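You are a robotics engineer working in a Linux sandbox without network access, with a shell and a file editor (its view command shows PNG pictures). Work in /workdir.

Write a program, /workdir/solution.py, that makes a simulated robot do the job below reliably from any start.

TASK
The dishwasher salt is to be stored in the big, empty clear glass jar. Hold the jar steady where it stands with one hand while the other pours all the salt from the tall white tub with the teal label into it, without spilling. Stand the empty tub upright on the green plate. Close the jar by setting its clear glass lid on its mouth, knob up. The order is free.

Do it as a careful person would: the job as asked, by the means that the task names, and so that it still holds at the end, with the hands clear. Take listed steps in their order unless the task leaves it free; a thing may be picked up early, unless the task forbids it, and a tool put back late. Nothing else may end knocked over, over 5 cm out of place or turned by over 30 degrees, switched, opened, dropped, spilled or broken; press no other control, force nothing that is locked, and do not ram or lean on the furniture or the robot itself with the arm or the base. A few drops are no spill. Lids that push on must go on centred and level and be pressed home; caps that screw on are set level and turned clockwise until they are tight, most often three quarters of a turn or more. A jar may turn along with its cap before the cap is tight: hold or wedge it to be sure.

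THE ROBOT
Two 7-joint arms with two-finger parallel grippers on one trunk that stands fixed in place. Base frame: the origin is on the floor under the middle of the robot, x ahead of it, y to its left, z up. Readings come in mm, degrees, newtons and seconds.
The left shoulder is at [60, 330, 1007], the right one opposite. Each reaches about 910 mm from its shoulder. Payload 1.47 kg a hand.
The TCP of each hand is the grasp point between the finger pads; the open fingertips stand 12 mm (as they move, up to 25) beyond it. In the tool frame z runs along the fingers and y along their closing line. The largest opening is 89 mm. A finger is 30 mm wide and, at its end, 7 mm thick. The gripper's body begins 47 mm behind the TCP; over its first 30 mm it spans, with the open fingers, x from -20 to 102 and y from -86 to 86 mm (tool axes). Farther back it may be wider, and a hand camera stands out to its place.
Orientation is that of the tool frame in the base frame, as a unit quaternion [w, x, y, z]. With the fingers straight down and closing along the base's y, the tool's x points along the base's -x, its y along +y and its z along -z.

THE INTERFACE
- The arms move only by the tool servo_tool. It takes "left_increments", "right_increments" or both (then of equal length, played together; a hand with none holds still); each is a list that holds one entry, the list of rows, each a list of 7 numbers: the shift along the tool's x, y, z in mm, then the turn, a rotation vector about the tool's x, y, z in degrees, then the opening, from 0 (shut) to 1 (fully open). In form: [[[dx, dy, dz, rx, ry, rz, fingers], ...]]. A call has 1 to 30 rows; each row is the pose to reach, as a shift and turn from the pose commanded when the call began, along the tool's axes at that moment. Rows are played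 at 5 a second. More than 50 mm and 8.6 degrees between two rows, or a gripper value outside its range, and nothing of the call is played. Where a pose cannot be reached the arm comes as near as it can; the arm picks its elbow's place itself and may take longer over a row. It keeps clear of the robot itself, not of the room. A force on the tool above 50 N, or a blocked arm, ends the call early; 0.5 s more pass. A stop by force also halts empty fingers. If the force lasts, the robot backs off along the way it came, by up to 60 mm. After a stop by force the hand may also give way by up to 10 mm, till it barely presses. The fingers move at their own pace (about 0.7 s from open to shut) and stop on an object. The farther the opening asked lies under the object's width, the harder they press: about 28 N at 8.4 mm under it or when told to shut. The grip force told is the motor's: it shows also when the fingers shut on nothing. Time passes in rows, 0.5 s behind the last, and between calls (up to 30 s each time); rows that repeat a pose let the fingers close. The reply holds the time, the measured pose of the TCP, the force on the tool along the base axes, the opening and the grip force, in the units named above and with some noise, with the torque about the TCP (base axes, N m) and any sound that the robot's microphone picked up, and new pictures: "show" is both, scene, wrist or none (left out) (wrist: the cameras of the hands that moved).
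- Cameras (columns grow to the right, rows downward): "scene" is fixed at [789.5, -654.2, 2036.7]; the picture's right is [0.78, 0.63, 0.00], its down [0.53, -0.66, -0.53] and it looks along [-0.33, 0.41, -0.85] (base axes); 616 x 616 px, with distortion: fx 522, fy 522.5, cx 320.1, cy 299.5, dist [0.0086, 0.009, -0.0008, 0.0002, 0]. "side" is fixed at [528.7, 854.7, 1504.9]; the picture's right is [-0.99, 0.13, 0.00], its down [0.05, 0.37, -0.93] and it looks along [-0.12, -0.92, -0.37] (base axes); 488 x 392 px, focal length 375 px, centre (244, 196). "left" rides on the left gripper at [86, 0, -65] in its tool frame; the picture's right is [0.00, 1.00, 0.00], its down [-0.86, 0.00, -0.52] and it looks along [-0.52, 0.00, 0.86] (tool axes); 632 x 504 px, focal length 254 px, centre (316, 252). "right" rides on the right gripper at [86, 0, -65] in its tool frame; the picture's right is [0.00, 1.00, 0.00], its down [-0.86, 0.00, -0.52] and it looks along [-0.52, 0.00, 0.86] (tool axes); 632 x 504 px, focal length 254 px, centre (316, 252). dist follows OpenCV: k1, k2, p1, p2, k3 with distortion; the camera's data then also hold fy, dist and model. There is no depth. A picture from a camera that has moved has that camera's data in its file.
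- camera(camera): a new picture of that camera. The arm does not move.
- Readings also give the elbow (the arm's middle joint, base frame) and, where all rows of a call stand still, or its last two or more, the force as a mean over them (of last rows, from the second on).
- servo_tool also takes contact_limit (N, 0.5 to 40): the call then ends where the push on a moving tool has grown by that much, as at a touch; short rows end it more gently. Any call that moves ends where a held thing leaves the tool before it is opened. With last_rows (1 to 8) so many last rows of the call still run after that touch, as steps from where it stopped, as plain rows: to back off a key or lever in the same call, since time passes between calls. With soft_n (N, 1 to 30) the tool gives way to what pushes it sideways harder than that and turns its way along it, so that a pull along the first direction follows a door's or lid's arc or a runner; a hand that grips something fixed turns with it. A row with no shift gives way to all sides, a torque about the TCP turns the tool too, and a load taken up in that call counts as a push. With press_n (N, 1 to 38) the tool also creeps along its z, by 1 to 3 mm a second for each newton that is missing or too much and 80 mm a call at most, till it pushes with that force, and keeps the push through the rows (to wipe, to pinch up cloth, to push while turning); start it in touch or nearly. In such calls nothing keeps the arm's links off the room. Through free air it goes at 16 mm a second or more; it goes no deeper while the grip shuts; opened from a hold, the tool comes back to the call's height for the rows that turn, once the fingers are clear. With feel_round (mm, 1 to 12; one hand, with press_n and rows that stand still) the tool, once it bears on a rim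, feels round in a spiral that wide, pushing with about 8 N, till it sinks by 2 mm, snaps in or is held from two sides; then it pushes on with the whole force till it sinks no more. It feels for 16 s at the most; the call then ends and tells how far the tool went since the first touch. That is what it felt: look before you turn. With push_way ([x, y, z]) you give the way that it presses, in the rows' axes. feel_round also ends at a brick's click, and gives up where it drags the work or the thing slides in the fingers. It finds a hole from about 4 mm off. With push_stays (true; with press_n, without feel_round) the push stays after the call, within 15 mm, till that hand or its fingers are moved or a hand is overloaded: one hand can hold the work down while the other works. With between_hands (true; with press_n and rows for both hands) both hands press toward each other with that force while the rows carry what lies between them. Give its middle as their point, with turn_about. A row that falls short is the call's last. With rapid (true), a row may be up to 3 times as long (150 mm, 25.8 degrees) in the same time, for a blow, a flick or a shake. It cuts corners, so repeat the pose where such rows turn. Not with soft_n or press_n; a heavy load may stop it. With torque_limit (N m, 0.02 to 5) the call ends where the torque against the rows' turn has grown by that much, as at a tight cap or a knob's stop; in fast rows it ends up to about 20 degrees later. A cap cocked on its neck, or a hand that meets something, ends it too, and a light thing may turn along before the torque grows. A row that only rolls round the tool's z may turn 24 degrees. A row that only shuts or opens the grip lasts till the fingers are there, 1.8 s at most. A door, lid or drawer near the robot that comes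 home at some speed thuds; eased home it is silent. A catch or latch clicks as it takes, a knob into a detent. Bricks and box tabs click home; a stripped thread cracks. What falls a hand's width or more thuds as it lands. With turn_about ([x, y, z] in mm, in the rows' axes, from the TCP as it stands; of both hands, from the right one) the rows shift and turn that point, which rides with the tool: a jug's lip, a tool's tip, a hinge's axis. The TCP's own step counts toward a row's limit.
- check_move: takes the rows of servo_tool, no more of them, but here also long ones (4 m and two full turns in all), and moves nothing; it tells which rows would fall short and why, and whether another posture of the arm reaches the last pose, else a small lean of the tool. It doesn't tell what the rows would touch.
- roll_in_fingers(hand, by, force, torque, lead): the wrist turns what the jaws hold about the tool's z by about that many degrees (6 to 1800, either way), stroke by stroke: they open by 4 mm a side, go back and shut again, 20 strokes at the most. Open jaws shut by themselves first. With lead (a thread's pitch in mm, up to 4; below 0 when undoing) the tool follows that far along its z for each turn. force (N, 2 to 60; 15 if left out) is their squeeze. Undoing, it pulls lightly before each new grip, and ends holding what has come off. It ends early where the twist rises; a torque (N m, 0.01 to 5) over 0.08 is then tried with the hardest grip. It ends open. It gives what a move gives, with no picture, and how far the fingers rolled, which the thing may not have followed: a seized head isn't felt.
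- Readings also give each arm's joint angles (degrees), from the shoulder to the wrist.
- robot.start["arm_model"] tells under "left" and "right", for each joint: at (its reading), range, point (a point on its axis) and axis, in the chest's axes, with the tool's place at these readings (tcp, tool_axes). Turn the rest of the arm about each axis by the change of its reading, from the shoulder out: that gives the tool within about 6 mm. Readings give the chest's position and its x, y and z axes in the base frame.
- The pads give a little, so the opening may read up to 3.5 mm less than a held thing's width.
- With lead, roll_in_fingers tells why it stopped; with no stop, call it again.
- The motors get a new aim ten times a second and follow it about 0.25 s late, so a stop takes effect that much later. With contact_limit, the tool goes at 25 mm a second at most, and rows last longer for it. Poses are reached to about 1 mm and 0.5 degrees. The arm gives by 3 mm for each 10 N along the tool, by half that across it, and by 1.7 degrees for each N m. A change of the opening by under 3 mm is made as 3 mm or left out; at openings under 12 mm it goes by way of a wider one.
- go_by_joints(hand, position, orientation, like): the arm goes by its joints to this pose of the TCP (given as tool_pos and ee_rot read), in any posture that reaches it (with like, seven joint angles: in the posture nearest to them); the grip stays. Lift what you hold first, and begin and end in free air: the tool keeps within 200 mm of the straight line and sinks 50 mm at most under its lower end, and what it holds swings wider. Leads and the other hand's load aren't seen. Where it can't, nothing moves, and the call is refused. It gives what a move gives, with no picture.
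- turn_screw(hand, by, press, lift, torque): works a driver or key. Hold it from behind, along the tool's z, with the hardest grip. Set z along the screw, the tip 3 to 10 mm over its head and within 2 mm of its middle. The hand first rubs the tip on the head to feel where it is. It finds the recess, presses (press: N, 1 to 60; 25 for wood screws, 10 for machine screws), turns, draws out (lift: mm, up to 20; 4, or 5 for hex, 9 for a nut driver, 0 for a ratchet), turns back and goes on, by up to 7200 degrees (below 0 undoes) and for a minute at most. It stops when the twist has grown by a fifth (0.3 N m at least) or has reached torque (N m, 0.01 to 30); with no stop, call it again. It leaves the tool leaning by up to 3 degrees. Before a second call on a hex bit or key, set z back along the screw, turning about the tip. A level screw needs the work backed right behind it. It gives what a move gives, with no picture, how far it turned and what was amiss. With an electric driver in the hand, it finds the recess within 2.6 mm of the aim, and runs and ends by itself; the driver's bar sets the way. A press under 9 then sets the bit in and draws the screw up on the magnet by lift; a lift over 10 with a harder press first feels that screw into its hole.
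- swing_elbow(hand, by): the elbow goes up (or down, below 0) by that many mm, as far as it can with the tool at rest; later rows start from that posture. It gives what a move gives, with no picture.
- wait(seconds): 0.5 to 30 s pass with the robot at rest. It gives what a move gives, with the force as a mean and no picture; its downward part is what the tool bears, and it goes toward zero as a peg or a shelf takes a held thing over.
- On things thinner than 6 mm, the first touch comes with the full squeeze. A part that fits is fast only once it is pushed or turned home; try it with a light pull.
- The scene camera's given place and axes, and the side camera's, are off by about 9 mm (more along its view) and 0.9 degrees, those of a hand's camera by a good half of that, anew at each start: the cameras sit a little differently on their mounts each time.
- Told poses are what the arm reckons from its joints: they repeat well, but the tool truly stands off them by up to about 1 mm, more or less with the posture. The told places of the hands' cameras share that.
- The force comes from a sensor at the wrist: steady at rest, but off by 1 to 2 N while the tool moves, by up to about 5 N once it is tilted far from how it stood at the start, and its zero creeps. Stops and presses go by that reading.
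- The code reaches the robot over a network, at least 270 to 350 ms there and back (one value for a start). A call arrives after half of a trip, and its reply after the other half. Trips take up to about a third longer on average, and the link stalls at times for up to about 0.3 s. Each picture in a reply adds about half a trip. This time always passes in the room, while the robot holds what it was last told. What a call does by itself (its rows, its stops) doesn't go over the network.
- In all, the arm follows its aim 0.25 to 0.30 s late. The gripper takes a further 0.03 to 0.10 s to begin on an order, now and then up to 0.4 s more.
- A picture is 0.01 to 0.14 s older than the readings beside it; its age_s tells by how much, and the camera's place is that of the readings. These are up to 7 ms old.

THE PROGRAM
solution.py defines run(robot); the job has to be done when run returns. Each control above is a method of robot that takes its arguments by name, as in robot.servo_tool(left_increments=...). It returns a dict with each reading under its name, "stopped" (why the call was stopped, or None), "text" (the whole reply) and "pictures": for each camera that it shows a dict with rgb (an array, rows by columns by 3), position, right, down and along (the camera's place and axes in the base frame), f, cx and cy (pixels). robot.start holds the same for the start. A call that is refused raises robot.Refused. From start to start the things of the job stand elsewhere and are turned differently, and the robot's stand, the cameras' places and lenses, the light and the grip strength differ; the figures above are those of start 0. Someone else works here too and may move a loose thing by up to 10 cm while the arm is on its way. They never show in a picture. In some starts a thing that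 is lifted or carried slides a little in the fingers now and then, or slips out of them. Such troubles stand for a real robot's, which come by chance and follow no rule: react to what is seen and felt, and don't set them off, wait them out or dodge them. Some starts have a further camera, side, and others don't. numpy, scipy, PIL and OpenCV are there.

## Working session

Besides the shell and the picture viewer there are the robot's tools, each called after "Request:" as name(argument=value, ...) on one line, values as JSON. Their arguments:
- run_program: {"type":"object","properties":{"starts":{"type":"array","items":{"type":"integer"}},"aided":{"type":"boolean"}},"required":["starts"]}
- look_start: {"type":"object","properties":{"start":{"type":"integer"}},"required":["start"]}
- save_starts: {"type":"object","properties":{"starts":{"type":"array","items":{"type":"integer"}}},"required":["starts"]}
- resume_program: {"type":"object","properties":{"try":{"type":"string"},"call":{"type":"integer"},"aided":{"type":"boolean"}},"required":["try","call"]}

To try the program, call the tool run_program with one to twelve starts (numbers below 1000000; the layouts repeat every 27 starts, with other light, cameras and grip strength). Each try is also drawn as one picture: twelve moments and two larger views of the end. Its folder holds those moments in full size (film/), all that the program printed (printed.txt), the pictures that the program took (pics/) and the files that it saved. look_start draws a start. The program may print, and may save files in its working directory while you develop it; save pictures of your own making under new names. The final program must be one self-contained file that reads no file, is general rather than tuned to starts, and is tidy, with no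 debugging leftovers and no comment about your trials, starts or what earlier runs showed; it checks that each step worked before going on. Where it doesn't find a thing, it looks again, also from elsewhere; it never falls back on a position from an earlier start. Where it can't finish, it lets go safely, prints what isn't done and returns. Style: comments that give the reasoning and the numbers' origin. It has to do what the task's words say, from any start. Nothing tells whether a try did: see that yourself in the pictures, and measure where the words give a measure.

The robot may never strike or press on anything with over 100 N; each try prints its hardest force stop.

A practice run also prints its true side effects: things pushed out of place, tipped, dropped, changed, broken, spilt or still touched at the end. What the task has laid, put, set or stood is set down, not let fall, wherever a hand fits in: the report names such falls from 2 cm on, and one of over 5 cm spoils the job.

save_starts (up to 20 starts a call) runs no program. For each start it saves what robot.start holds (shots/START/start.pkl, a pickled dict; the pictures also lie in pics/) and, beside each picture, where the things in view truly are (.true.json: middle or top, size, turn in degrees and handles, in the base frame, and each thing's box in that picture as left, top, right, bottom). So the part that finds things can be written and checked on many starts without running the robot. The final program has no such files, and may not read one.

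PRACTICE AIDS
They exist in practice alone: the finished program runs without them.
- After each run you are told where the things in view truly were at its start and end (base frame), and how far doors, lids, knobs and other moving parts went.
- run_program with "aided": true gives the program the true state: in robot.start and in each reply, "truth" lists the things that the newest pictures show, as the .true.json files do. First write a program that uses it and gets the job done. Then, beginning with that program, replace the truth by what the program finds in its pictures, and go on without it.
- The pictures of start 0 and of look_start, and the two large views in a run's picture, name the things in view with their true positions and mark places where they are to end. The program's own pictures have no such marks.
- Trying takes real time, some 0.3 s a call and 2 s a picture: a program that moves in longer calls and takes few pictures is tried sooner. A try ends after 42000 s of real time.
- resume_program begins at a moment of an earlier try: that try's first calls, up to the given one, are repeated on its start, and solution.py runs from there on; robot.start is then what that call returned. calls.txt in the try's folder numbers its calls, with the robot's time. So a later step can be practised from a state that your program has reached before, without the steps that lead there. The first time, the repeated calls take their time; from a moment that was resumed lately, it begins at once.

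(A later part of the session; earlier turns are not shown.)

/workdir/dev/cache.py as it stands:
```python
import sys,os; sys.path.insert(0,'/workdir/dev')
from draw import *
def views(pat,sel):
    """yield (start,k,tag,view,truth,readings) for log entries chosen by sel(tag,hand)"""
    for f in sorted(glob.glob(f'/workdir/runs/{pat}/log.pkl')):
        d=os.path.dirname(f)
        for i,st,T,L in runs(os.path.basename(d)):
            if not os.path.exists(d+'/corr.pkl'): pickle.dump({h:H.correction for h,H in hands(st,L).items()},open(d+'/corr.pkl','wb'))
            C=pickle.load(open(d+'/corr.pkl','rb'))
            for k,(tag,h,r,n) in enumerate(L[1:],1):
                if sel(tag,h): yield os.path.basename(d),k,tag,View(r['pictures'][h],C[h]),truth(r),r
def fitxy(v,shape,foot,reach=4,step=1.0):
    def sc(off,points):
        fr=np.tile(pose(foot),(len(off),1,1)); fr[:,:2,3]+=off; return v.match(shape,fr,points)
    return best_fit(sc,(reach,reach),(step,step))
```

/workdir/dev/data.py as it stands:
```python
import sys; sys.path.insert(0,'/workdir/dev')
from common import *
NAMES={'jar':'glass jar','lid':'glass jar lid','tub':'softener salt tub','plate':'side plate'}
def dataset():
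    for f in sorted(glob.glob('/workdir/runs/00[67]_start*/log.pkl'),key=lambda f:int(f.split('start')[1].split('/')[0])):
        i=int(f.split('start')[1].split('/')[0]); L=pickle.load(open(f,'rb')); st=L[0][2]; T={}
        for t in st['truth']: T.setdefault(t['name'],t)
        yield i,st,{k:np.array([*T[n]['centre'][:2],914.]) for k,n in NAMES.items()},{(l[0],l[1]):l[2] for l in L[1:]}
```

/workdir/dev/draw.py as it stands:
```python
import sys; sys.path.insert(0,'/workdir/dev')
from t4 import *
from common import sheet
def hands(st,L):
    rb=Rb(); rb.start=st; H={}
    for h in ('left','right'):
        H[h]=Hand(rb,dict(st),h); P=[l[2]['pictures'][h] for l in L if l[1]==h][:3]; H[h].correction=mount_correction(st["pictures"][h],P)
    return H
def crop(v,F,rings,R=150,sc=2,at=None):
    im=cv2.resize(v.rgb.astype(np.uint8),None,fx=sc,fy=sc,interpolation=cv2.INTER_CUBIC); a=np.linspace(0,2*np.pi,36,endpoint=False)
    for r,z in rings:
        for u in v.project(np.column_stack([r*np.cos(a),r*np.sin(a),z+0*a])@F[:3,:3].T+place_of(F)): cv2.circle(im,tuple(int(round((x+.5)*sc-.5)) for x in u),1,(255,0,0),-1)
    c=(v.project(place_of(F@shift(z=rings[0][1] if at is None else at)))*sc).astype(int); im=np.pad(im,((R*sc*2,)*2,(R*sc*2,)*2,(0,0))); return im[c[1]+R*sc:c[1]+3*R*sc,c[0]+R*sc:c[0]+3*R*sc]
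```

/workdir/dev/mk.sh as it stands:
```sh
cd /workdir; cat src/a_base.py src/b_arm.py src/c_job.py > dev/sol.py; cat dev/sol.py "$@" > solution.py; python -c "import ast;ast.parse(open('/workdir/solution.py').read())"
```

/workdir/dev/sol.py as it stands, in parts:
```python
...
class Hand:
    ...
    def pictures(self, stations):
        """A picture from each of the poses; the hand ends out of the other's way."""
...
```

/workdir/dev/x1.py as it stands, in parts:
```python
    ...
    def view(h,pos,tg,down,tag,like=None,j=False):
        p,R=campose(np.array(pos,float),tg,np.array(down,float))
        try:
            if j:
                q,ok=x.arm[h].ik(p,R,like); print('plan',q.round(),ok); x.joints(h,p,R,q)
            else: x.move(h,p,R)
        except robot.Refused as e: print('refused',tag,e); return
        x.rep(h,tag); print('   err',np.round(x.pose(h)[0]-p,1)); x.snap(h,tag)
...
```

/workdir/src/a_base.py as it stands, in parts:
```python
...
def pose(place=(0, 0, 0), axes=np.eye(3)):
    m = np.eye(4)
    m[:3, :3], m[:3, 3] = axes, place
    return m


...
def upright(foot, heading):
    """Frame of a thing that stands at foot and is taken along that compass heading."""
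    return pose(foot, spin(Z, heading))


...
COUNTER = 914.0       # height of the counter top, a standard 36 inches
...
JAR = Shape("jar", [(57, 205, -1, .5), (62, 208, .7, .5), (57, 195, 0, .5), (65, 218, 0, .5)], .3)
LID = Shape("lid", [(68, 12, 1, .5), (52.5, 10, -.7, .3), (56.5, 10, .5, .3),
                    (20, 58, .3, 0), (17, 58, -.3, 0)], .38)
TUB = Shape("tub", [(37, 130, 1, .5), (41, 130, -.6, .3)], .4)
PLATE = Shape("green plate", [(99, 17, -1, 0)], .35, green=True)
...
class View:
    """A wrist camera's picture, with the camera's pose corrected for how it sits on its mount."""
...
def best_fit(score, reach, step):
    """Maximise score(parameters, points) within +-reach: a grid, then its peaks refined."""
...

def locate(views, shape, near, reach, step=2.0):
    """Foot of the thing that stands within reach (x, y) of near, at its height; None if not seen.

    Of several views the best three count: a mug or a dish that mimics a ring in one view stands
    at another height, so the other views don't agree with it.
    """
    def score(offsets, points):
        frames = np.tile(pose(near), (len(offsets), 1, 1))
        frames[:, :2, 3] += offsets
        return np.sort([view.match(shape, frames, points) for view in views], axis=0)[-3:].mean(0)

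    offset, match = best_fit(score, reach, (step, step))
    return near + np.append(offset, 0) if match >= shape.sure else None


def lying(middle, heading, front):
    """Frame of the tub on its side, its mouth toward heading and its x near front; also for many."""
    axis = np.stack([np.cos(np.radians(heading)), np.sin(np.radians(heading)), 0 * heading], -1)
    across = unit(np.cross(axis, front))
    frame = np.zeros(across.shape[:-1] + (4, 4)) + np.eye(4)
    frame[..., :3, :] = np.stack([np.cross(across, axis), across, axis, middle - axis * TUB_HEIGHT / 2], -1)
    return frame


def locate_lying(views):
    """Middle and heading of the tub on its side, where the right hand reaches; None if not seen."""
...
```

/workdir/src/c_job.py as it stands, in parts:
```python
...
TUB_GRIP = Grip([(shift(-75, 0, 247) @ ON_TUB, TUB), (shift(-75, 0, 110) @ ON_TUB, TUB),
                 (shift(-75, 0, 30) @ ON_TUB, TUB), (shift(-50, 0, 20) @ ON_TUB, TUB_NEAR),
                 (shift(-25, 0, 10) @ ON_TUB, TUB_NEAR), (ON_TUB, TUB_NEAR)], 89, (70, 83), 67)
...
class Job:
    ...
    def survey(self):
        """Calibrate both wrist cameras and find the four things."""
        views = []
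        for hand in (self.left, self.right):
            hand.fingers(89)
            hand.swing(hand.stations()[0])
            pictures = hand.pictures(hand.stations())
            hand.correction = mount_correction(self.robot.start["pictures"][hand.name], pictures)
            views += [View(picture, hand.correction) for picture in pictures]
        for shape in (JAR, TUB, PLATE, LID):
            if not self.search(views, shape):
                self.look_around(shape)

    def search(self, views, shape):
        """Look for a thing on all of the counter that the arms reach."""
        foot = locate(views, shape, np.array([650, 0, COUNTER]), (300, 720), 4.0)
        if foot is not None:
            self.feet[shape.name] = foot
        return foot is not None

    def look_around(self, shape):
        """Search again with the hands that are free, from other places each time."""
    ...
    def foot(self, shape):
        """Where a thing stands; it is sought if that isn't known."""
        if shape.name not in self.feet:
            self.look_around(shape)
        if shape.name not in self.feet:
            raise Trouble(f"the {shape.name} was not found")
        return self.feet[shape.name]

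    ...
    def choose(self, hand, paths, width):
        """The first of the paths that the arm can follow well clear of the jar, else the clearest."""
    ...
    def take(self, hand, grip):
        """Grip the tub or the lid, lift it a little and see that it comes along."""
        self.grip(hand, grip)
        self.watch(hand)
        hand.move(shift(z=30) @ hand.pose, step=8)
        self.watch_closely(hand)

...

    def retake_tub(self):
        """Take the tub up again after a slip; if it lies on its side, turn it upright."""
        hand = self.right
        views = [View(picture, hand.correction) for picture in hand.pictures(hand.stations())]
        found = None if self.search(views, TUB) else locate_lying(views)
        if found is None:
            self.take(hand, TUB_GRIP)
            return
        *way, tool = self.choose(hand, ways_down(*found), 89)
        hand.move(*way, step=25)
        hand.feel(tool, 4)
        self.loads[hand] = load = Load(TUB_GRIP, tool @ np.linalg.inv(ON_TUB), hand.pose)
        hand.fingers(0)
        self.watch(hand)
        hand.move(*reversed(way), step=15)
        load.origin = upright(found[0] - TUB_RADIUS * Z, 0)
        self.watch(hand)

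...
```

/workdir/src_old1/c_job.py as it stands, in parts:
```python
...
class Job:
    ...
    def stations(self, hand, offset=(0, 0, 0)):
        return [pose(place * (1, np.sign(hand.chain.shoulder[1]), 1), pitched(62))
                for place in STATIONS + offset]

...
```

```bash
cd /workdir/dev; cat t8.py; cat > t30.py <<'E'
from cache import *
for s in (68,69,75,67):
    print('==',s); last=None
    for run,k,tag,v,T,r in views(f'022_start{s}',lambda t,h:True):
        p=[(n,np.round(T[n]['middle'] if 'middle' in T[n] else 0)) for n in T if 'plate' in n or 'tub' in n] if isinstance(T,dict) else T
        print(k,tag[:50],p) if k<42 else None
E
python t30.py | cut -c1-250 | head -50
```

```text
import sys; sys.path.insert(0,'/workdir/dev')
from t4 import *
for i,st,T,L in runs(sys.argv[1]):
    last={k:T[k][:2] for k in T}; o=[]
    for k,(tag,h,r,n) in enumerate(L[1:],1):
        tr=truth(r)
        for key,name in NAMES.items():
            if name in tr:
                t=tr[name]; c=np.array(t['centre'])
                if key=='plate' and np.linalg.norm(c[:2]-last[key])>130: continue
                standing={'jar':1024,'tub':979,'lid':948,'plate':924}[key]
                if abs(c[2]-standing)<2:
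                    if np.linalg.norm(c[:2]-last[key])>8: o.append(f"{key} by {(c[:2]-last[key]).round()} at call {n} {tag.split('<')[2:]} hand {np.round(np.array(r[h+'_tool_pos'])-np.r_[last[key],914])}")
                    last[key]=c[:2]
    if o: print(i,*o,sep='\n   ')
== 68
1 picture<pictures<survey<attempt [('softener salt tub', np.int64(0)), ('side plate', np.int64(0))]
2 picture<pictures<survey<attempt [('softener salt tub', np.int64(0)), ('side plate', np.int64(0))]
3 picture<pictures<survey<attempt [('softener salt tub', np.int64(0)), ('side plate', np.int64(0))]
4 picture<pictures<survey<attempt [('softener salt tub', np.int64(0)), ('side plate', np.int64(0))]
5 picture<pictures<survey<attempt [('softener salt tub', np.int64(0)), ('side plate', np.int64(0))]
6 picture<pictures<survey<attempt [('softener salt tub', np.int64(0)), ('side plate', np.int64(0))]
7 picture<look<track<approach<grip<pour [('softener salt tub', np.int64(0)), ('side plate', np.int64(0)), ('dinner plate', np.int64(0))]
8 picture<look<track<approach<grip<pour [('softener salt tub', np.int64(0)), ('side plate', np.int64(0)), ('dinner plate', np.int64(0))]
9 picture<look<track<approach<grip<pour [('softener salt tub', np.int64(0)), ('side plate', np.int64(0)), ('dinner plate', np.int64(0))]
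10 picture<look<track<approach<grip<take [('softener salt tub', np.int64(0)), ('side plate', np.int64(0)), ('dinner plate', np.int64(0))]
11 picture<look<track<approach<grip<take [('softener salt tub', np.int64(0)), ('side plate', np.int64(0)), ('dinner plate', np.int64(0))]
12 picture<look<track<approach<grip<take [('softener salt tub', np.int64(0)), ('side plate', np.int64(0)), ('dinner plate', np.int64(0))]
13 picture<look<track<approach<grip<take [('softener salt tub', np.int64(0)), ('side plate', np.int64(0)), ('dinner plate', np.int64(0))]
14 picture<look<track<approach<grip<take [('softener salt tub', np.int64(0)), ('side plate', np.int64(0)), ('dinner plate', np.int64(0))]
15 picture<look<track<approach<grip<take [('softener salt tub', np.int64(0)), ('side plate', np.int64(0)), ('dinner plate', np.int64(0))]
16 picture<look<watch<take<_take2<pour [('softener salt tub', np.int64(0)), ('side plate', np.int64(0)), ('dinner plate', np.int64(0))]
17 picture<look<watch<watch_closely<take<_take2 [('softener salt tub', np.int64(0)), ('side plate', np.int64(0)), ('dinner plate', np.int64(0))]
18 picture<look<watch<watch_closely<pour<attempt [('softener salt tub', np.int64(0)), ('side plate', np.int64(0)), ('dinner plate', np.int64(0))]
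19 picture<look<watch<watch_closely<pour<attempt [('softener salt tub', np.int64(0)), ('side plate', np.int64(0)), ('dinner plate', np.int64(0))]
20 picture<look<watch<watch_closely<pour<attempt [('softener salt tub', np.int64(0)), ('side plate', np.int64(0)), ('dinner plate', np.int64(0))]
21 picture<look<watch<watch_closely<pour<attempt [('softener salt tub', np.int64(0)), ('side plate', np.int64(0)), ('dinner plate', np.int64(0))]
22 picture<look<watch<pour<attempt [('softener salt tub', np.int64(0)), ('side plate', np.int64(0)), ('dinner plate', np.int64(0))]
23 picture<pictures<retake_tub<stand_tub<attempt [('softener salt tub', np.int64(0)), ('side plate', np.int64(0))]
24 picture<pictures<retake_tub<stand_tub<attempt [('softener salt tub', np.int64(0)), ('side plate', np.int64(0))]
25 picture<pictures<retake_tub<stand_tub<attempt [('softener salt tub', np.int64(0)), ('side plate', np.int64(0))]
26 picture<look<track<approach<grip<take [('softener salt tub', np.int64(0)), ('side plate', np.int64(0))]
27 picture<look<track<approach<grip<take [('softener salt tub', np.int64(0)), ('side plate', np.int64(0))]
28 picture<look<track<approach<grip<take [('softener salt tub', np.int64(0)), ('side plate', np.int64(0))]
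29 picture<look<track<approach<grip<take [('softener salt tub', np.int64(0)), ('side plate', np.int64(0))]
30 picture<look<track<approach<grip<take [('softener salt tub', np.int64(0)), ('side plate', np.int64(0))]
31 picture<look<track<approach<grip<take [('softener salt tub', np.int64(0)), ('side plate', np.int64(0))]
32 picture<look<watch<take<_take2<retake_tub [('softener salt tub', np.int64(0)), ('side plate', np.int64(0))]
33 picture<look<watch<watch_closely<take<_take2 [('softener salt tub', np.int64(0)), ('side plate', np.int64(0))]
34 picture<look<has_moved<stand_tub<attempt [('softener salt tub', np.int64(0)), ('side plate', np.int64(0)), ('dinner plate', np.int64(0))]
35 picture<look<watch<lower<stand_tub<attempt [('softener salt tub', np.int64(0)), ('side plate', np.int64(0)), ('dinner plate', np.int64(0))]
36 picture<look<has_moved<stand_tub<attempt [('softener salt tub', np.int64(0)), ('side plate', np.int64(0)), ('dinner plate', np.int64(0))]
37 picture<look<watch<lower<stand_tub<attempt [('softener salt tub', np.int64(0)), ('side plate', np.int64(0)), ('dinner plate', np.int64(0))]
38 picture<look<has_moved<stand_tub<attempt [('softener salt tub', np.int64(0)), ('side plate', np.int64(0)), ('dinner plate', np.int64(0))]
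39 picture<look<watch<lower<stand_tub<attempt [('softener salt tub', np.int64(0)), ('side plate', np.int64(0)), ('dinner plate', np.int64(0))]
40 picture<look<has_moved<stand_tub<attempt [('softener salt tub', np.int64(0)), ('side plate', np.int64(0)), ('dinner plate', np.int64(0))]
41 picture<look<watch<lower<stand_tub<attempt [('softener salt tub', np.int64(0)), ('side plate', np.int64(0)), ('dinner plate', np.int64(0))]
== 69
1 picture<pictures<survey<attempt [('softener salt tub', np.int64(0)), ('side plate', np.int64(0))]
2 picture<pictures<survey<attempt [('softener salt tub', np.int64(0)), ('side plate', np.int64(0))]
3 picture<pictures<survey<attempt [('softener salt tub', np.int64(0)), ('side plate', np.int64(0))]
4 picture<pictures<survey<attempt [('softener salt tub', np.int64(0)), ('side plate', np.int64(0))]
5 picture<pictures<survey<attempt [('softener salt tub', np.int64(0)), ('side plate', np.int64(0))]
6 picture<pictures<survey<attempt [('softener salt tub', np.int64(0)), ('side plate', np.int64(0))]
7 picture<look<track<approach<grip<pour [('softener salt tub', np.int64(0)), ('side plate', np.int64(0))]Exception ignored on flushing sys.stdout:
BrokenPipeError: [Errno 32] Broken pipe
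```

```bash
cd /workdir/dev; cat > t30.py <<'E'
from cache import *
for s in (68,69,75,67):
    print('==',s); last={}
    for run,k,tag,v,T,r in views(f'022_start{s}',lambda t,h:True):
        o=[]
        for n in ('side plate','softener salt tub'):
            if n in T:
                c=np.round(T[n]['centre'])
                if n not in last or np.linalg.norm(c-last[n])>3: o.append((n[:5],c.tolist()))
                last[n]=c
        if o and k>21 and k<48 or k==1: print(k,tag[:50],o,np.round(r['right_tool_pos']))
E
python t30.py | cut -c1-250
```

```text
== 68
1 picture<pictures<survey<attempt [('side ', [591.0, -363.0, 924.0]), ('softe', [621.0, -142.0, 979.0])] [ 327. -330. 1230.]
22 picture<look<watch<pour<attempt [('softe', [653.0, 36.0, 1218.0])] [ 649.   32. 1218.]
23 picture<pictures<retake_tub<stand_tub<attempt [('side ', [578.0, -454.0, 924.0]), ('softe', [571.0, -308.0, 979.0])] [ 525. -290. 1295.]
31 picture<look<track<approach<grip<take [('softe', [574.0, -307.0, 979.0])] [ 570. -312.  977.]
32 picture<look<watch<take<_take2<retake_tub [('softe', [577.0, -306.0, 979.0])] [ 572. -310.  978.]
33 picture<look<watch<watch_closely<take<_take2 [('softe', [577.0, -306.0, 1009.0])] [ 572. -310. 1007.]
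34 picture<look<has_moved<stand_tub<attempt [('softe', [615.0, -307.0, 1021.0])] [ 609. -308. 1019.]
42 picture<pictures<retake_tub<stand_tub<attempt [('softe', [574.0, -307.0, 979.0])] [ 525. -290. 1295.]
== 69
1 picture<pictures<survey<attempt [('side ', [630.0, -490.0, 924.0]), ('softe', [696.0, -199.0, 979.0])] [ 266. -180. 1382.]
22 picture<look<watch<pour<attempt [('softe', [658.0, -47.0, 1220.0])] [ 654.  -52. 1220.]
23 picture<pictures<retake_tub<stand_tub<attempt [('side ', [622.0, -527.0, 924.0]), ('softe', [667.0, -291.0, 953.0])] [ 525. -290. 1295.]
27 picture<look<watch<retake_tub<stand_tub<attempt [('softe', [568.0, -400.0, 1173.0])] [ 560. -400. 1170.]
28 picture<look<has_moved<stand_tub<attempt [('softe', [683.0, -470.0, 1021.0])] [ 676. -469. 1019.]
29 picture<look<has_moved<stand_tub<attempt [('softe', [620.0, -529.0, 1021.0])] [ 613. -528. 1019.]
31 picture<look<track<stand_tub<attempt [('softe', [619.0, -530.0, 985.0])] [ 562. -510. 1224.]
== 75
1 picture<pictures<survey<attempt [('side ', [515.0, -512.0, 924.0]), ('softe', [467.0, -192.0, 979.0])] [ 327. -330. 1230.]
22 picture<look<watch<pour<attempt [('softe', [586.0, -46.0, 1222.0])] [ 582.  -49. 1221.]
23 picture<pictures<retake_tub<stand_tub<attempt [('side ', [510.0, -545.0, 924.0]), ('softe', [510.0, -401.0, 979.0])] [ 525. -290. 1295.]
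33 picture<look<watch<watch_closely<take<_take2 [('softe', [512.0, -400.0, 1009.0])] [ 507. -402. 1007.]
34 picture<look<has_moved<stand_tub<attempt [('softe', [597.0, -552.0, 1022.0])] [ 592. -551. 1020.]
35 picture<look<has_moved<stand_tub<attempt [('softe', [508.0, -542.0, 1022.0])] [ 502. -543. 1019.]
37 picture<look<track<stand_tub<attempt [('softe', [507.0, -542.0, 985.0])] [ 446. -548. 1225.]
== 67
1 picture<pictures<survey<attempt [('side ', [512.0, -377.0, 924.0]), ('softe', [633.0, -158.0, 979.0])] [ 327. -330. 1230.]
22 picture<look<watch<pour<attempt [('softe', [543.0, 10.0, 1221.0])] [ 539.    7. 1220.]
23 picture<pictures<retake_tub<stand_tub<attempt [('softe', [501.0, -339.0, 988.0])] [ 525. -290. 1295.]
```

```bash
cd /workdir; grep -A75 "DROP at" runs/022_start67/out.txt | grep -v check_move | cut -c1-150 | sed 's/F \[.*\] play/ /'
```

```text
DROP at [ 510. -326. 1021.]
56 servo_tool right 117.5 [507.1, -358.4, 1021.4] F [-0.1, -0.2, -0.4] w 88.8 0.0 q [-107, 50, 128, 156, -112, 78, 110] move<carry_tub<_drop<stand_tub
stand_tub: dropped
57 servo_tool right 119.2 [507.2, -358.1, 1021.6]  <fingers<let_go<recover<at
58 servo_tool right 121.3 [460.3, -327.9, 1043.4]  <move<let_go<recover<attem
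59 servo_tool right 124.3 [459.8, -328.0, 1224.1]  <move<rise<let_go<recover<at
61 servo_tool right 127.4 [524.3, -291.2, 1295.7]  <move<go_home<recover<attempt
62 go_by_joints right 128.6 [524.5, -290.4, 1294.5] F [-0.6, -0.7, 0.3] w 88.8 0.0 q [-83, 36, 131, 84, -47, 95, 34] swing<go_home<recover<attempt 
63 servo_tool left 130.4 [536.7, 137.0, 1137.6]  <fingers<let_go<recover<attempt 
64 servo_tool left 132.5 [523.0, 175.5, 1182.2]  <move<let_go<recover<attempt 
65 servo_tool left 134.2 [523.9, 174.8, 1224.0]  <move<rise<let_go<recover<attempt 
67 servo_tool left 136.9 [524.8, 290.0, 1295.6]  <move<go_home<recover<attempt 
68 go_by_joints left 137.9 [524.8, 289.9, 1294.9] F [0.0, 0.5, 1.0] w 30.5 0.0 q [61, -20, -38, 86, -22, 83, 19] swing<go_home<recover<attempt 
69 camera right 23 picture<pictures<retake_tub<stand_tub<attempt
70 servo_tool right 140.4 [500.0, -200.0, 1200.3]  <move<pictures<retake_tub<sta
71 camera right 24 picture<pictures<retake_tub<stand_tub<attempt
72 servo_tool right 143.0 [524.7, -110.5, 1285.4]  <move<pictures<retake_tub<stan
73 camera right 25 picture<pictures<retake_tub<stand_tub<attempt
74 servo_tool right 145.8 [525.1, -290.2, 1295.2]  <move<pictures<retake_tub<stan
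     fit [-149.2 -346. ] 0.61
     locate tub [ 500.8 -346.   914. ]
76 servo_tool right 149.9 [442.2, -400.1, 1224.1]  <move<approach<grip<take<_t
77 camera right 26 picture<look<track<approach<grip<take
     fit [4.  4.8] 0.48
     locate tub [ 504.8 -341.2  914. ]
78 servo_tool right 152.3 [446.3, -395.4, 1087.2]  <move<approach<grip<take<_
79 camera right 27 picture<look<track<approach<grip<take
     fit [4.4 7.2] 0.43
     locate tub [ 509.2 -334.   914. ]
80 servo_tool right 155.4 [442.1, -399.7, 1224.5]  <move<approach<grip<take<_t
82 servo_tool right 157.1 [451.9, -390.8, 1223.6]  <move<approach<grip<take<_t
83 camera right 28 picture<look<track<approach<grip<take
     fit [-3.  -4.6] 0.51
     locate tub [ 506.2 -338.6  914. ]
84 servo_tool right 159.7 [448.6, -394.0, 1087.6]  <move<approach<grip<take<_
85 camera right 29 picture<look<track<approach<grip<take
     fit [2.6 4.4] 0.42
     locate tub [ 508.8 -334.2  914. ]
86 servo_tool right 164.6 [452.1, -390.2, 1006.5]  <feel<approach<grip<take<_t
87 camera right 30 picture<look<track<approach<grip<take
     fit [ 5.4 10.4] 0.33
     locate tub None
88 servo_tool right 168.8 [452.2, -390.7, 1223.8]  <move<approach<grip<take<_t
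90 camera right 31 picture<look<track<approach<grip<take
     fit [-2.6 -4.2] 0.51
     locate tub [ 506.2 -338.4  914. ]
91 servo_tool right 171.8 [449.9, -393.9, 1086.2]  <move<approach<grip<take<_t
92 camera right 32 picture<look<track<approach<grip<take
     fit [2.6 4.2] 0.43
     locate tub [ 508.8 -334.2  914. ]
93 servo_tool right 176.6 [451.0, -390.3, 1007.1]  <feel<approach<grip<take<_t
94 camera right 33 picture<look<track<approach<grip<take
     fit [ 5.4 10.2] 0.32
     locate tub None
95 servo_tool right 180.4 [452.6, -390.2, 1224.9]  <move<approach<grip<take<_t
97 servo_tool right 182.1 [452.7, -390.3, 1223.4]  <move<approach<grip<take<_t
98 camera right 34 picture<look<track<approach<grip<take
     fit [-2.6 -4.6] 0.5
     locate tub [ 506.2 -338.7  914. ]
99 servo_tool right 184.7 [448.4, -394.4, 1086.5]  <move<approach<grip<take<_t
100 camera right 35 picture<look<track<approach<grip<take
     fit [2.6 4.6] 0.42
     locate tub [ 508.8 -334.1  914. ]
101 servo_tool right 189.3 [451.7, -390.1, 1007.7]  <feel<approach<grip<take<_
102 camera right 36 picture<look<track<approach<grip<take
     fit [4.8 9.4] 0.33
     locate tub None
103 servo_tool right 193.2 [452.3, -391.4, 1223.7]  <move<approach<grip<take<_
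105 servo_tool right 194.9 [452.1, -390.7, 1223.5]  <move<approach<grip<take<_
```

```bash
cd /workdir; cp -r src src_old3; python - <<'E'
import re
p='src/a_base.py'; s=open(p).read()
old=s[s.index('def locate(views'):s.index('def lying(')]
new='''def locate(views, shape, near, reach, step=2.0):
    """Foot of the thing that stands within reach (x, y and perhaps z) of near; None if not seen.

    Of several views the best three count: a mug or a dish that mimics a ring in one view stands
    at another height, so the other views don't agree with it.
    """
    axes = np.eye(3)[:len(reach)]

    def score(offsets, points):
        frames = np.tile(pose(near), (len(offsets), 1, 1))
        frames[:, :3, 3] += offsets @ axes
        return np.sort([view.match(shape, frames, points) for view in views], axis=0)[-3:].mean(0)

    offset, match = best_fit(score, reach, [step] * len(reach))
    return near + offset @ axes if match >= shape.sure else None


'''
s=s.replace(old,new); open(p,'w').write(s)
p='src/c_job.py'; s=open(p).read()
old=s[s.index('    def retake_tub'):s.index('        *way, tool = self.choose(hand, ways_down')]
new='''    def retake_tub(self):
        """Take the tub up again after a slip; if it lies on its side, turn it upright.

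        It may have pushed the plate or landed on it, so the plate and its own height are seen anew.
        """
        hand = self.right
        views = [View(picture, hand.correction) for picture in hand.pictures(hand.stations())]
        self.find(views, PLATE)
        standing = locate(views, TUB, self.foot(TUB), (16, 16, 16)) if self.search(views, TUB) else None
        if standing is not None:
            self.feet[TUB.name] = standing
        found = locate_lying(views) if standing is None else None
        if found is None:
            self.take(hand, TUB_GRIP)
            return
'''
s=s.replace(old,new)
s=s.replace('''        for shape in (JAR, TUB, PLATE, LID):
            if not self.search(views, shape):
                self.look_around(shape)

''','''        for shape in (JAR, TUB, PLATE, LID):
            self.find(views, shape)

    def find(self, views, shape):
        if not self.search(views, shape):
            self.look_around(shape)

''')
open(p,'w').write(s)
E
sh dev/mk.sh; cd dev; cat > t31.py <<'E'
from cache import *
import collections
for pat in ('022_*','021_*','019_*'):
  G=collections.defaultdict(list)
  for run,k,tag,v,T,r in views(pat,lambda t,h:h=='right' and ('pictures<retake' in t or 'pictures<survey' in t)):
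    G[run,'retake' in tag].append((v,T))
  for (run,re),L in G.items():
    V=[v for v,T in L[:3]]; T={}
    for v,t in L[:3]: T.update(t)
    f=locate(V,TUB,np.array([650,0,COUNTER]),(300,720),4.0)
    if f is None: continue
    g=locate(V,TUB,f,(16,16,16)); c=np.array(T['softener salt tub']['centre'])-(0,0,65)
    print(run,re,np.round(f-c,1),np.round(g-c,1),np.round(c))
E
python t31.py
```

```text
022_start66 False [-1.7  1.7  0. ] [-2.1  1.5  0.6] [ 674. -156.  914.]
022_start67 False [-1.5  0.   0. ] [-1.5  0.   0.4] [ 633. -158.  914.]
022_start67 True [-0.2 -7.  -9. ] [ 1.  -3.6 -3.2] [ 501. -339.  923.]
022_start68 False [-0.7 -0.5  0. ] [-0.9 -0.6  1. ] [ 621. -142.  914.]
022_start68 True [0.2 0.8 0. ] [ 0.2  0.2 -1.4] [ 571. -308.  914.]
022_start69 False [ 0.  -2.2  0. ] [-0.7 -2.4  1.1] [ 696. -199.  914.]
022_start70 False [-1.3 -0.5  0. ] [-1.3 -1.2  2.2] [ 535. -132.  914.]
022_start71 False [ 1.  -0.5  0. ] [ 0.6 -0.5 -0.8] [ 457. -140.  914.]
022_start72 False [-0.5  0.3  0. ] [-0.6  0.2  0.7] [ 642. -132.  914.]
022_start73 False [ 1.8 -0.3  0. ] [ 1.  -1.3  2.5] [635. -90. 914.]
022_start73 True [1.5 0.2 0. ] [ 1.2 -0.4 -1.1] [ 520. -283.  914.]
022_start74 False [0.5 0.  0. ] [-0.   0.2  1. ] [ 765. -246.  914.]
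022_start75 False [1.8 0.3 0. ] [ 1.6  0.3 -0.7] [ 467. -192.  914.]
022_start75 True [0.3 1.8 0. ] [0.5 2.5 1.1] [ 510. -401.  914.]
021_start60 False [-1.9  0.   0. ] [-2.   0.   0.2] [ 631. -106.  914.]
021_start61 False [0.7 0.3 0. ] [0.7 0.6 0.8] [ 575. -268.  914.]
021_start62 False [-0.8  0.7  0. ] [-1.   0.8  0.2] [ 664. -109.  914.]
021_start63 False [-4.   0.5  0. ] [-3.9  0.7 -0.5] [ 672. -136.  914.]
021_start64 False [2.2 0.5 0. ] [2.6 0.7 1.1] [ 491. -203.  914.]
021_start65 False [1.7 0.5 0. ] [1.5 0.3 1.7] [ 590. -134.  914.]
```

```bash
cd /workdir; sh dev/mk.sh; awk 'length>110' solution.py; cd dev; (python dry.py plain | grep -vc None; python dry.py moved 1) 2>&1 | tail
```

```text
0
```

Request:
run_program(starts=[100,101,102,103,104,105,106,107,108,109,110,111])

```text
start 100: the program ran to its end; ended at 881 s after 529 calls; force stops 0; side effects: none; picture: runs/023_start100/film.png
truly, at the start (base frame, mm): glass jar middle [526.0, 172.0, 1024.0], turned 91.0 degrees; softener salt tub middle [635.0, -90.0, 979.0], turned -83.0 degrees; side plate middle [527.0, -459.0, 924.0], turned 142.0 degrees; glass jar lid middle [573.0, 362.0, 948.0], turned -105.0 degrees
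truly, at the end (base frame, mm): glass jar middle [528.0, 174.0, 1024.0], turned 92.0 degrees; softener salt tub middle [635.0, -90.0, 979.0], turned -83.0 degrees; side plate middle [527.0, -459.0, 924.0], turned 142.0 degrees; glass jar lid middle [573.0, 362.0, 948.0], turned -105.0 degrees; mug middle [755.0, -330.0, 961.0], turned -120.0 degrees
pour: the right hand did not get to the tub
pour: the right hand did not get to the tub
pour: the right hand did not get to the tub
pour: the right hand did not get to the tub
pour: the right hand did not get to the tub
pour: the right hand did not get to the tub
pour: the right hand did not get to the tub
pour: the right hand did not get to the tub
Not done: pouring all the salt into the jar, standing the tub on the plate, closing the jar

start 101: the program ran to its end; ended at 840 s after 526 calls; force stops 0; side effects: none; picture: runs/023_start101/film.png
truly, at the start (base frame, mm): glass jar middle [565.0, 35.0, 1024.0], turned -82.0 degrees; softener salt tub middle [765.0, -246.0, 979.0], turned 179.0 degrees; side plate middle [555.0, -284.0, 924.0], turned -78.0 degrees; glass jar lid middle [687.0, 281.0, 948.0], turned -179.0 degrees; dish cloth middle [702.0, 482.0, 927.0], its own corners [[622.0, 519.0, 915.0], [635.0, 460.0, 916.0], [769.0, 380.0, 915.0], [778.0, 589.0, 915.0]], 53% lying open
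truly, at the end (base frame, mm): glass jar middle [567.0, 38.0, 1024.0], turned -83.0 degrees; softener salt tub middle [765.0, -246.0, 979.0], turned 179.0 degrees; side plate middle [555.0, -284.0, 924.0], turned -78.0 degrees; glass jar lid middle [687.0, 281.0, 948.0], turned -179.0 degrees
truly, parts that move: utensil drawer slides from 0 (shut) to 420 (open) mm: 0 at the start, 0 to 0 on the way, 0 at the end; towel drawer slides from 0 (shut) to 420 (open) mm: 0 at the start, 0 to 0 on the way, 0 at the end
pour: the right hand did not get to the tub
pour: the right hand did not get to the tub
pour: the right hand did not get to the tub
pour: the right hand did not get to the tub
pour: the right hand did not get to the tub
pour: the right hand did not get to the tub
pour: the right hand did not get to the tub
pour: the right hand did not get to the tub
Not done: pouring all the salt into the jar, standing the tub on the plate, closing the jar

start 102: the program ran to its end; ended at 208 s after 104 calls; force stops 0; side effects: none; picture: runs/023_start102/film.png
truly, at the start (base frame, mm): glass jar middle [561.0, 10.0, 1024.0], turned 23.0 degrees; softener salt tub middle [467.0, -192.0, 979.0], turned -16.0 degrees; side plate middle [515.0, -512.0, 924.0], turned -151.0 degrees; glass jar lid middle [565.0, 248.0, 948.0], turned 145.0 degrees; dish cloth middle [652.0, 482.0, 927.0], its own corners [[572.0, 519.0, 915.0], [585.0, 460.0, 916.0], [719.0, 380.0, 915.0], [728.0, 589.0, 915.0]], 53% lying open
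truly, at the end (base frame, mm): glass jar middle [559.0, 10.0, 1024.0], turned 21.0 degrees; softener salt tub middle [515.0, -510.0, 985.0], turned -40.0 degrees; side plate middle [515.0, -512.0, 924.0], turned -151.0 degrees; glass jar lid middle [561.0, 10.0, 1156.0], turned 124.0 degrees; dish cloth middle [652.0, 482.0, 927.0], its own corners [[572.0, 519.0, 915.0], [585.0, 460.0, 916.0], [719.0, 380.0, 915.0], [728.0, 589.0, 915.0]], 53% lying open; mug middle [755.0, -430.0, 961.0], turned -120.0 degrees
truly, parts that move: utensil drawer slides from 0 (shut) to 420 (open) mm: 0 at the start, 0 to 0 on the way, 0 at the end; towel drawer slides from 0 (shut) to 420 (open) mm: 0 at the start, 0 to 0 on the way, 0 at the end
Done.

start 103: the program ran to its end; ended at 201 s after 106 calls; force stops 0; side effects: none; picture: runs/023_start103/film.png
truly, at the start (base frame, mm): glass jar middle [538.0, 123.0, 1024.0], turned -118.0 degrees; softener salt tub middle [536.0, -83.0, 979.0], turned 89.0 degrees; side plate middle [528.0, -321.0, 924.0], turned -63.0 degrees; glass jar lid middle [611.0, 387.0, 948.0], turned -164.0 degrees
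truly, at the end (base frame, mm): glass jar middle [538.0, 123.0, 1024.0], turned -117.0 degrees; softener salt tub middle [527.0, -319.0, 985.0], turned 66.0 degrees; side plate middle [528.0, -321.0, 924.0], turned -63.0 degrees; glass jar lid middle [538.0, 123.0, 1156.0], turned 163.0 degrees; mug middle [755.0, -330.0, 961.0], turned -120.0 degrees
truly, parts that move: utensil drawer slides from 0 (shut) to 420 (open) mm: 0 at the start, 0 to 0 on the way, 0 at the end; towel drawer slides from 0 (shut) to 420 (open) mm: 0 at the start, 0 to 0 on the way, 0 at the end
Done.

start 104: the program ran to its end; ended at 198 s after 106 calls; force stops 0; side effects: none; picture: runs/023_start104/film.png
truly, at the start (base frame, mm): glass jar middle [494.0, 111.0, 1024.0], turned 23.0 degrees; softener salt tub middle [616.0, -81.0, 979.0], turned 177.0 degrees; side plate middle [518.0, -287.0, 924.0], turned -3.0 degrees; glass jar lid middle [533.0, 347.0, 948.0], turned 116.0 degrees
truly, at the end (base frame, mm): glass jar middle [494.0, 112.0, 1024.0], turned 22.0 degrees; softener salt tub middle [518.0, -287.0, 985.0], turned 130.0 degrees; side plate middle [518.0, -287.0, 924.0], turned -3.0 degrees; glass jar lid middle [494.0, 112.0, 1156.0], turned 79.0 degrees; mug middle [755.0, -330.0, 961.0], turned -120.0 degrees
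truly, parts that move: utensil drawer slides from 0 (shut) to 420 (open) mm: 0 at the start, 0 to 0 on the way, 0 at the end; towel drawer slides from 0 (shut) to 420 (open) mm: 0 at the start, 0 to 0 on the way, 0 at the end
Done.

start 105: the program ran to its end; ended at 202 s after 107 calls; force stops 0; side effects: none; picture: runs/023_start105/film.png
truly, at the start (base frame, mm): glass jar middle [663.0, 107.0, 1024.0], turned -149.0 degrees; softener salt tub middle [701.0, -83.0, 979.0], turned -104.0 degrees; side plate middle [633.0, -367.0, 924.0], turned 113.0 degrees; glass jar lid middle [644.0, 356.0, 948.0], turned 86.0 degrees
truly, at the end (base frame, mm): glass jar middle [663.0, 107.0, 1024.0], turned -148.0 degrees; softener salt tub middle [634.0, -367.0, 985.0], turned -131.0 degrees; side plate middle [633.0, -367.0, 924.0], turned 113.0 degrees; glass jar lid middle [663.0, 108.0, 1156.0], turned 49.0 degrees
truly, parts that move: utensil drawer slides from 0 (shut) to 420 (open) mm: 0 at the start, 0 to 0 on the way, 0 at the end; towel drawer slides from 0 (shut) to 420 (open) mm: 0 at the start, 0 to 0 on the way, 0 at the end
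Done.

start 106: the program ran to its end; ended at 198 s after 105 calls; force stops 0; side effects: none; picture: runs/023_start106/film.png
truly, at the start (base frame, mm): glass jar middle [601.0, 91.0, 1024.0], turned -72.0 degrees; softener salt tub middle [539.0, -105.0, 979.0], turned -94.0 degrees; side plate middle [564.0, -416.0, 924.0], turned 70.0 degrees; glass jar lid middle [618.0, 309.0, 948.0], turned 80.0 degrees
truly, at the end (base frame, mm): glass jar middle [601.0, 91.0, 1024.0], turned -72.0 degrees; softener salt tub middle [563.0, -416.0, 985.0], turned -130.0 degrees; side plate middle [564.0, -416.0, 924.0], turned 70.0 degrees; glass jar lid middle [603.0, 90.0, 1156.0], turned 52.0 degrees; mug middle [805.0, -330.0, 961.0], turned -120.0 degrees
truly, parts that move: utensil drawer slides from 0 (shut) to 420 (open) mm: 0 at the start, 0 to 0 on the way, 0 at the end; towel drawer slides from 0 (shut) to 420 (open) mm: 0 at the start, 0 to 0 on the way, 0 at the end
Done.

start 107: the program ran to its end; ended at 204 s after 106 calls; force stops 0; side effects: none; picture: runs/023_start107/film.png
truly, at the start (base frame, mm): glass jar middle [598.0, 111.0, 1024.0], turned -158.0 degrees; softener salt tub middle [672.0, -97.0, 979.0], turned 160.0 degrees; side plate middle [629.0, -320.0, 924.0], turned -44.0 degrees; glass jar lid middle [602.0, 358.0, 948.0], turned -168.0 degrees
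truly, at the end (base frame, mm): glass jar middle [598.0, 111.0, 1024.0], turned -158.0 degrees; softener salt tub middle [627.0, -320.0, 985.0], turned 133.0 degrees; side plate middle [629.0, -320.0, 924.0], turned -44.0 degrees; glass jar lid middle [598.0, 111.0, 1156.0], turned 165.0 degrees
truly, parts that move: utensil drawer slides from 0 (shut) to 420 (open) mm: 0 at the start, 0 to 0 on the way, 0 at the end; towel drawer slides from 0 (shut) to 420 (open) mm: 0 at the start, 0 to 0 on the way, 0 at the end
Done.

start 108: the program ran to its end; ended at 855 s after 595 calls; force stops 0; side effects: none; picture: runs/023_start108/film.png
truly, at the start (base frame, mm): glass jar middle [489.0, 4.0, 1024.0], turned -68.0 degrees; softener salt tub middle [558.0, -220.0, 979.0], turned -69.0 degrees; side plate middle [540.0, -476.0, 924.0], turned -166.0 degrees; glass jar lid middle [480.0, 269.0, 948.0], turned 4.0 degrees; dish cloth middle [652.0, 482.0, 927.0], its own corners [[572.0, 519.0, 915.0], [585.0, 460.0, 916.0], [719.0, 380.0, 915.0], [728.0, 589.0, 915.0]], 53% lying open
truly, at the end (base frame, mm): glass jar middle [491.0, 3.0, 1024.0], turned -66.0 degrees; softener salt tub middle [541.0, -476.0, 985.0], turned -144.0 degrees; side plate middle [540.0, -476.0, 924.0], turned -166.0 degrees; glass jar lid middle [491.0, 3.0, 1156.0], turned -15.0 degrees; dish cloth middle [652.0, 482.0, 927.0], its own corners [[572.0, 519.0, 915.0], [585.0, 460.0, 916.0], [719.0, 380.0, 915.0], [728.0, 589.0, 915.0]], 53% lying open; mug middle [755.0, -430.0, 961.0], turned -120.0 degrees
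truly, parts that move: utensil drawer slides from 0 (shut) to 420 (open) mm: 0 at the start, 0 to 0 on the way, 0 at the end; towel drawer slides from 0 (shut) to 420 (open) mm: 0 at the start, 0 to 0 on the way, 0 at the end
close_jar: the lid is not seen on the jar
close_jar: the lid was not found
close_jar: the lid was not found
close_jar: the lid was not found
close_jar: the lid was not found
close_jar: the lid was not found
close_jar: the lid was not found
close_jar: the lid was not found
Not done: closing the jar

start 109: the program ran to its end; ended at 196 s after 102 calls; force stops 0; side effects: none; picture: runs/023_start109/film.png
truly, at the start (base frame, mm): glass jar middle [517.0, 73.0, 1024.0], turned 90.0 degrees; softener salt tub middle [564.0, -127.0, 979.0], turned 178.0 degrees; side plate middle [514.0, -368.0, 924.0], turned -9.0 degrees; glass jar lid middle [600.0, 328.0, 948.0], turned 160.0 degrees
truly, at the end (base frame, mm): glass jar middle [518.0, 73.0, 1024.0], turned 91.0 degrees; softener salt tub middle [512.0, -366.0, 985.0], turned 135.0 degrees; side plate middle [514.0, -368.0, 924.0], turned -9.0 degrees; glass jar lid middle [519.0, 74.0, 1156.0], turned 132.0 degrees; mug middle [755.0, -380.0, 961.0], turned -120.0 degrees
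truly, parts that move: utensil drawer slides from 0 (shut) to 420 (open) mm: 0 at the start, 0 to 0 on the way, 0 at the end; towel drawer slides from 0 (shut) to 420 (open) mm: 0 at the start, 0 to 0 on the way, 0 at the end
Done.

start 110: the program ran to its end; ended at 209 s after 108 calls; force stops 0; side effects: none; picture: runs/023_start110/film.png
truly, at the start (base frame, mm): glass jar middle [547.0, 27.0, 1024.0], turned 87.0 degrees; softener salt tub middle [604.0, -138.0, 979.0], turned -115.0 degrees; side plate middle [528.0, -566.0, 924.0], turned -44.0 degrees; glass jar lid middle [511.0, 240.0, 948.0], turned -52.0 degrees
truly, at the end (base frame, mm): glass jar middle [548.0, 26.0, 1024.0], turned 88.0 degrees; softener salt tub middle [527.0, -566.0, 985.0], turned 169.0 degrees; side plate middle [528.0, -566.0, 924.0], turned -44.0 degrees; glass jar lid middle [547.0, 26.0, 1156.0], turned -71.0 degrees; mug middle [755.0, -430.0, 961.0], turned -120.0 degrees; dish cloth middle [652.0, 482.0, 927.0], its own corners [[572.0, 519.0, 915.0], [585.0, 460.0, 916.0], [719.0, 380.0, 915.0], [728.0, 589.0, 915.0]], 53% lying open
truly, parts that move: utensil drawer slides from 0 (shut) to 420 (open) mm: 0 at the start, 0 to 0 on the way, 0 at the end; towel drawer slides from 0 (shut) to 420 (open) mm: 0 at the start, 0 to 0 on the way, 0 at the end
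Done.

start 111: the program ran to its end; ended at 205 s after 104 calls; force stops 0; side effects: none; picture: runs/023_start111/film.png
truly, at the start (base frame, mm): glass jar middle [553.0, 85.0, 1024.0], turned 73.0 degrees; softener salt tub middle [572.0, -94.0, 979.0], turned -167.0 degrees; side plate middle [499.0, -384.0, 924.0], turned -86.0 degrees; glass jar lid middle [526.0, 323.0, 948.0], turned -89.0 degrees; dish cloth middle [652.0, 532.0, 927.0], its own corners [[572.0, 569.0, 915.0], [585.0, 510.0, 916.0], [719.0, 430.0, 915.0], [728.0, 639.0, 915.0]], 53% lying open
truly, at the end (base frame, mm): glass jar middle [553.0, 85.0, 1024.0], turned 72.0 degrees; softener salt tub middle [498.0, -381.0, 985.0], turned 143.0 degrees; side plate middle [499.0, -384.0, 924.0], turned -86.0 degrees; glass jar lid middle [551.0, 85.0, 1156.0], turned -116.0 degrees; mug middle [755.0, -380.0, 961.0], turned -120.0 degrees
truly, parts that move: utensil drawer slides from 0 (shut) to 420 (open) mm: 0 at the start, 0 to 0 on the way, 0 at the end; towel drawer slides from 0 (shut) to 420 (open) mm: 0 at the start, 0 to 0 on the way, 0 at the end
Done.
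```

```bash
cd /workdir; ls runs/023_start100 runs/023_start100/pics | head -60; sed -n 1,70p runs/023_start100/calls.txt | cut -c1-220
```

```text
runs/023_start100:
calls.txt
film
film.png
pics
printed.txt
solution.py

runs/023_start100/pics:
000_left.json
000_left.png
000_right.json
000_right.png
000_scene.json
000_scene.png
000_side.json
000_side.png
004_left.json
004_left.png
006_left.json
006_left.png
009_left.json
009_left.png
014_right.json
014_right.png
017_right.json
017_right.png
019_right.json
019_right.png
024_left.json
024_left.png
026_left.json
026_left.png
029_left.json
029_left.png
034_right.json
034_right.png
036_right.json
036_right.png
039_right.json
039_right.png
044_right.json
044_right.png
046_right.json
046_right.png
049_right.json
049_right.png
052_right.json
052_right.png
055_right.json
055_right.png
057_right.json
057_right.png
063_right.json
063_right.png
065_right.json
065_right.png
068_right.json
068_right.png
071_right.json
1 1.6 s servo_tool
2 5.6 s go_by_joints
3 6.0 s camera
4 8.2 s servo_tool
5 8.5 s camera
6 10.6 s servo_tool
7 11.0 s camera
8 13.3 s servo_tool
9 16.3 s servo_tool
10 20.9 s go_by_joints
11 21.2 s camera
12 23.3 s servo_tool
13 23.7 s camera
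14 25.9 s servo_tool
15 26.3 s camera
16 28.7 s servo_tool
17 40.9 s servo_tool
18 41.2 s camera
19 43.8 s servo_tool
20 44.2 s camera
21 47.4 s servo_tool
22 47.8 s camera
23 50.0 s servo_tool
24 50.4 s check_move
25 52.9 s servo_tool
26 53.2 s camera
27 55.4 s servo_tool
28 55.8 s camera
29 60.4 s servo_tool
30 60.8 s camera
31 64.5 s servo_tool
32 64.9 s check_move
33 66.2 s servo_tool
34 66.6 s camera
35 68.8 s servo_tool
36 69.1 s camera
37 73.5 s servo_tool
38 73.9 s camera
39 77.6 s servo_tool
40 78.0 s check_move
41 78.4 s camera
42 80.7 s servo_tool
43 81.1 s camera
44 85.5 s servo_tool
45 85.9 s camera
46 89.6 s servo_tool
47 90.0 s check_move
48 91.3 s servo_tool
49 91.7 s camera
50 93.9 s servo_tool
51 94.2 s camera
52 98.6 s servo_tool
53 99.0 s camera
54 102.6 s servo_tool
55 103.0 s check_move
56 103.3 s camera
57 105.5 s servo_tool
58 105.8 s camera
59 110.2 s servo_tool
60 110.5 s camera
61 114.1 s servo_tool
62 114.5 s check_move
63 114.9 s camera
64 117.0 s servo_tool
65 117.4 s camera
66 121.8 s servo_tool
67 122.2 s camera
68 125.8 s servo_tool
69 126.2 s check_move
70 128.7 s servo_tool
```

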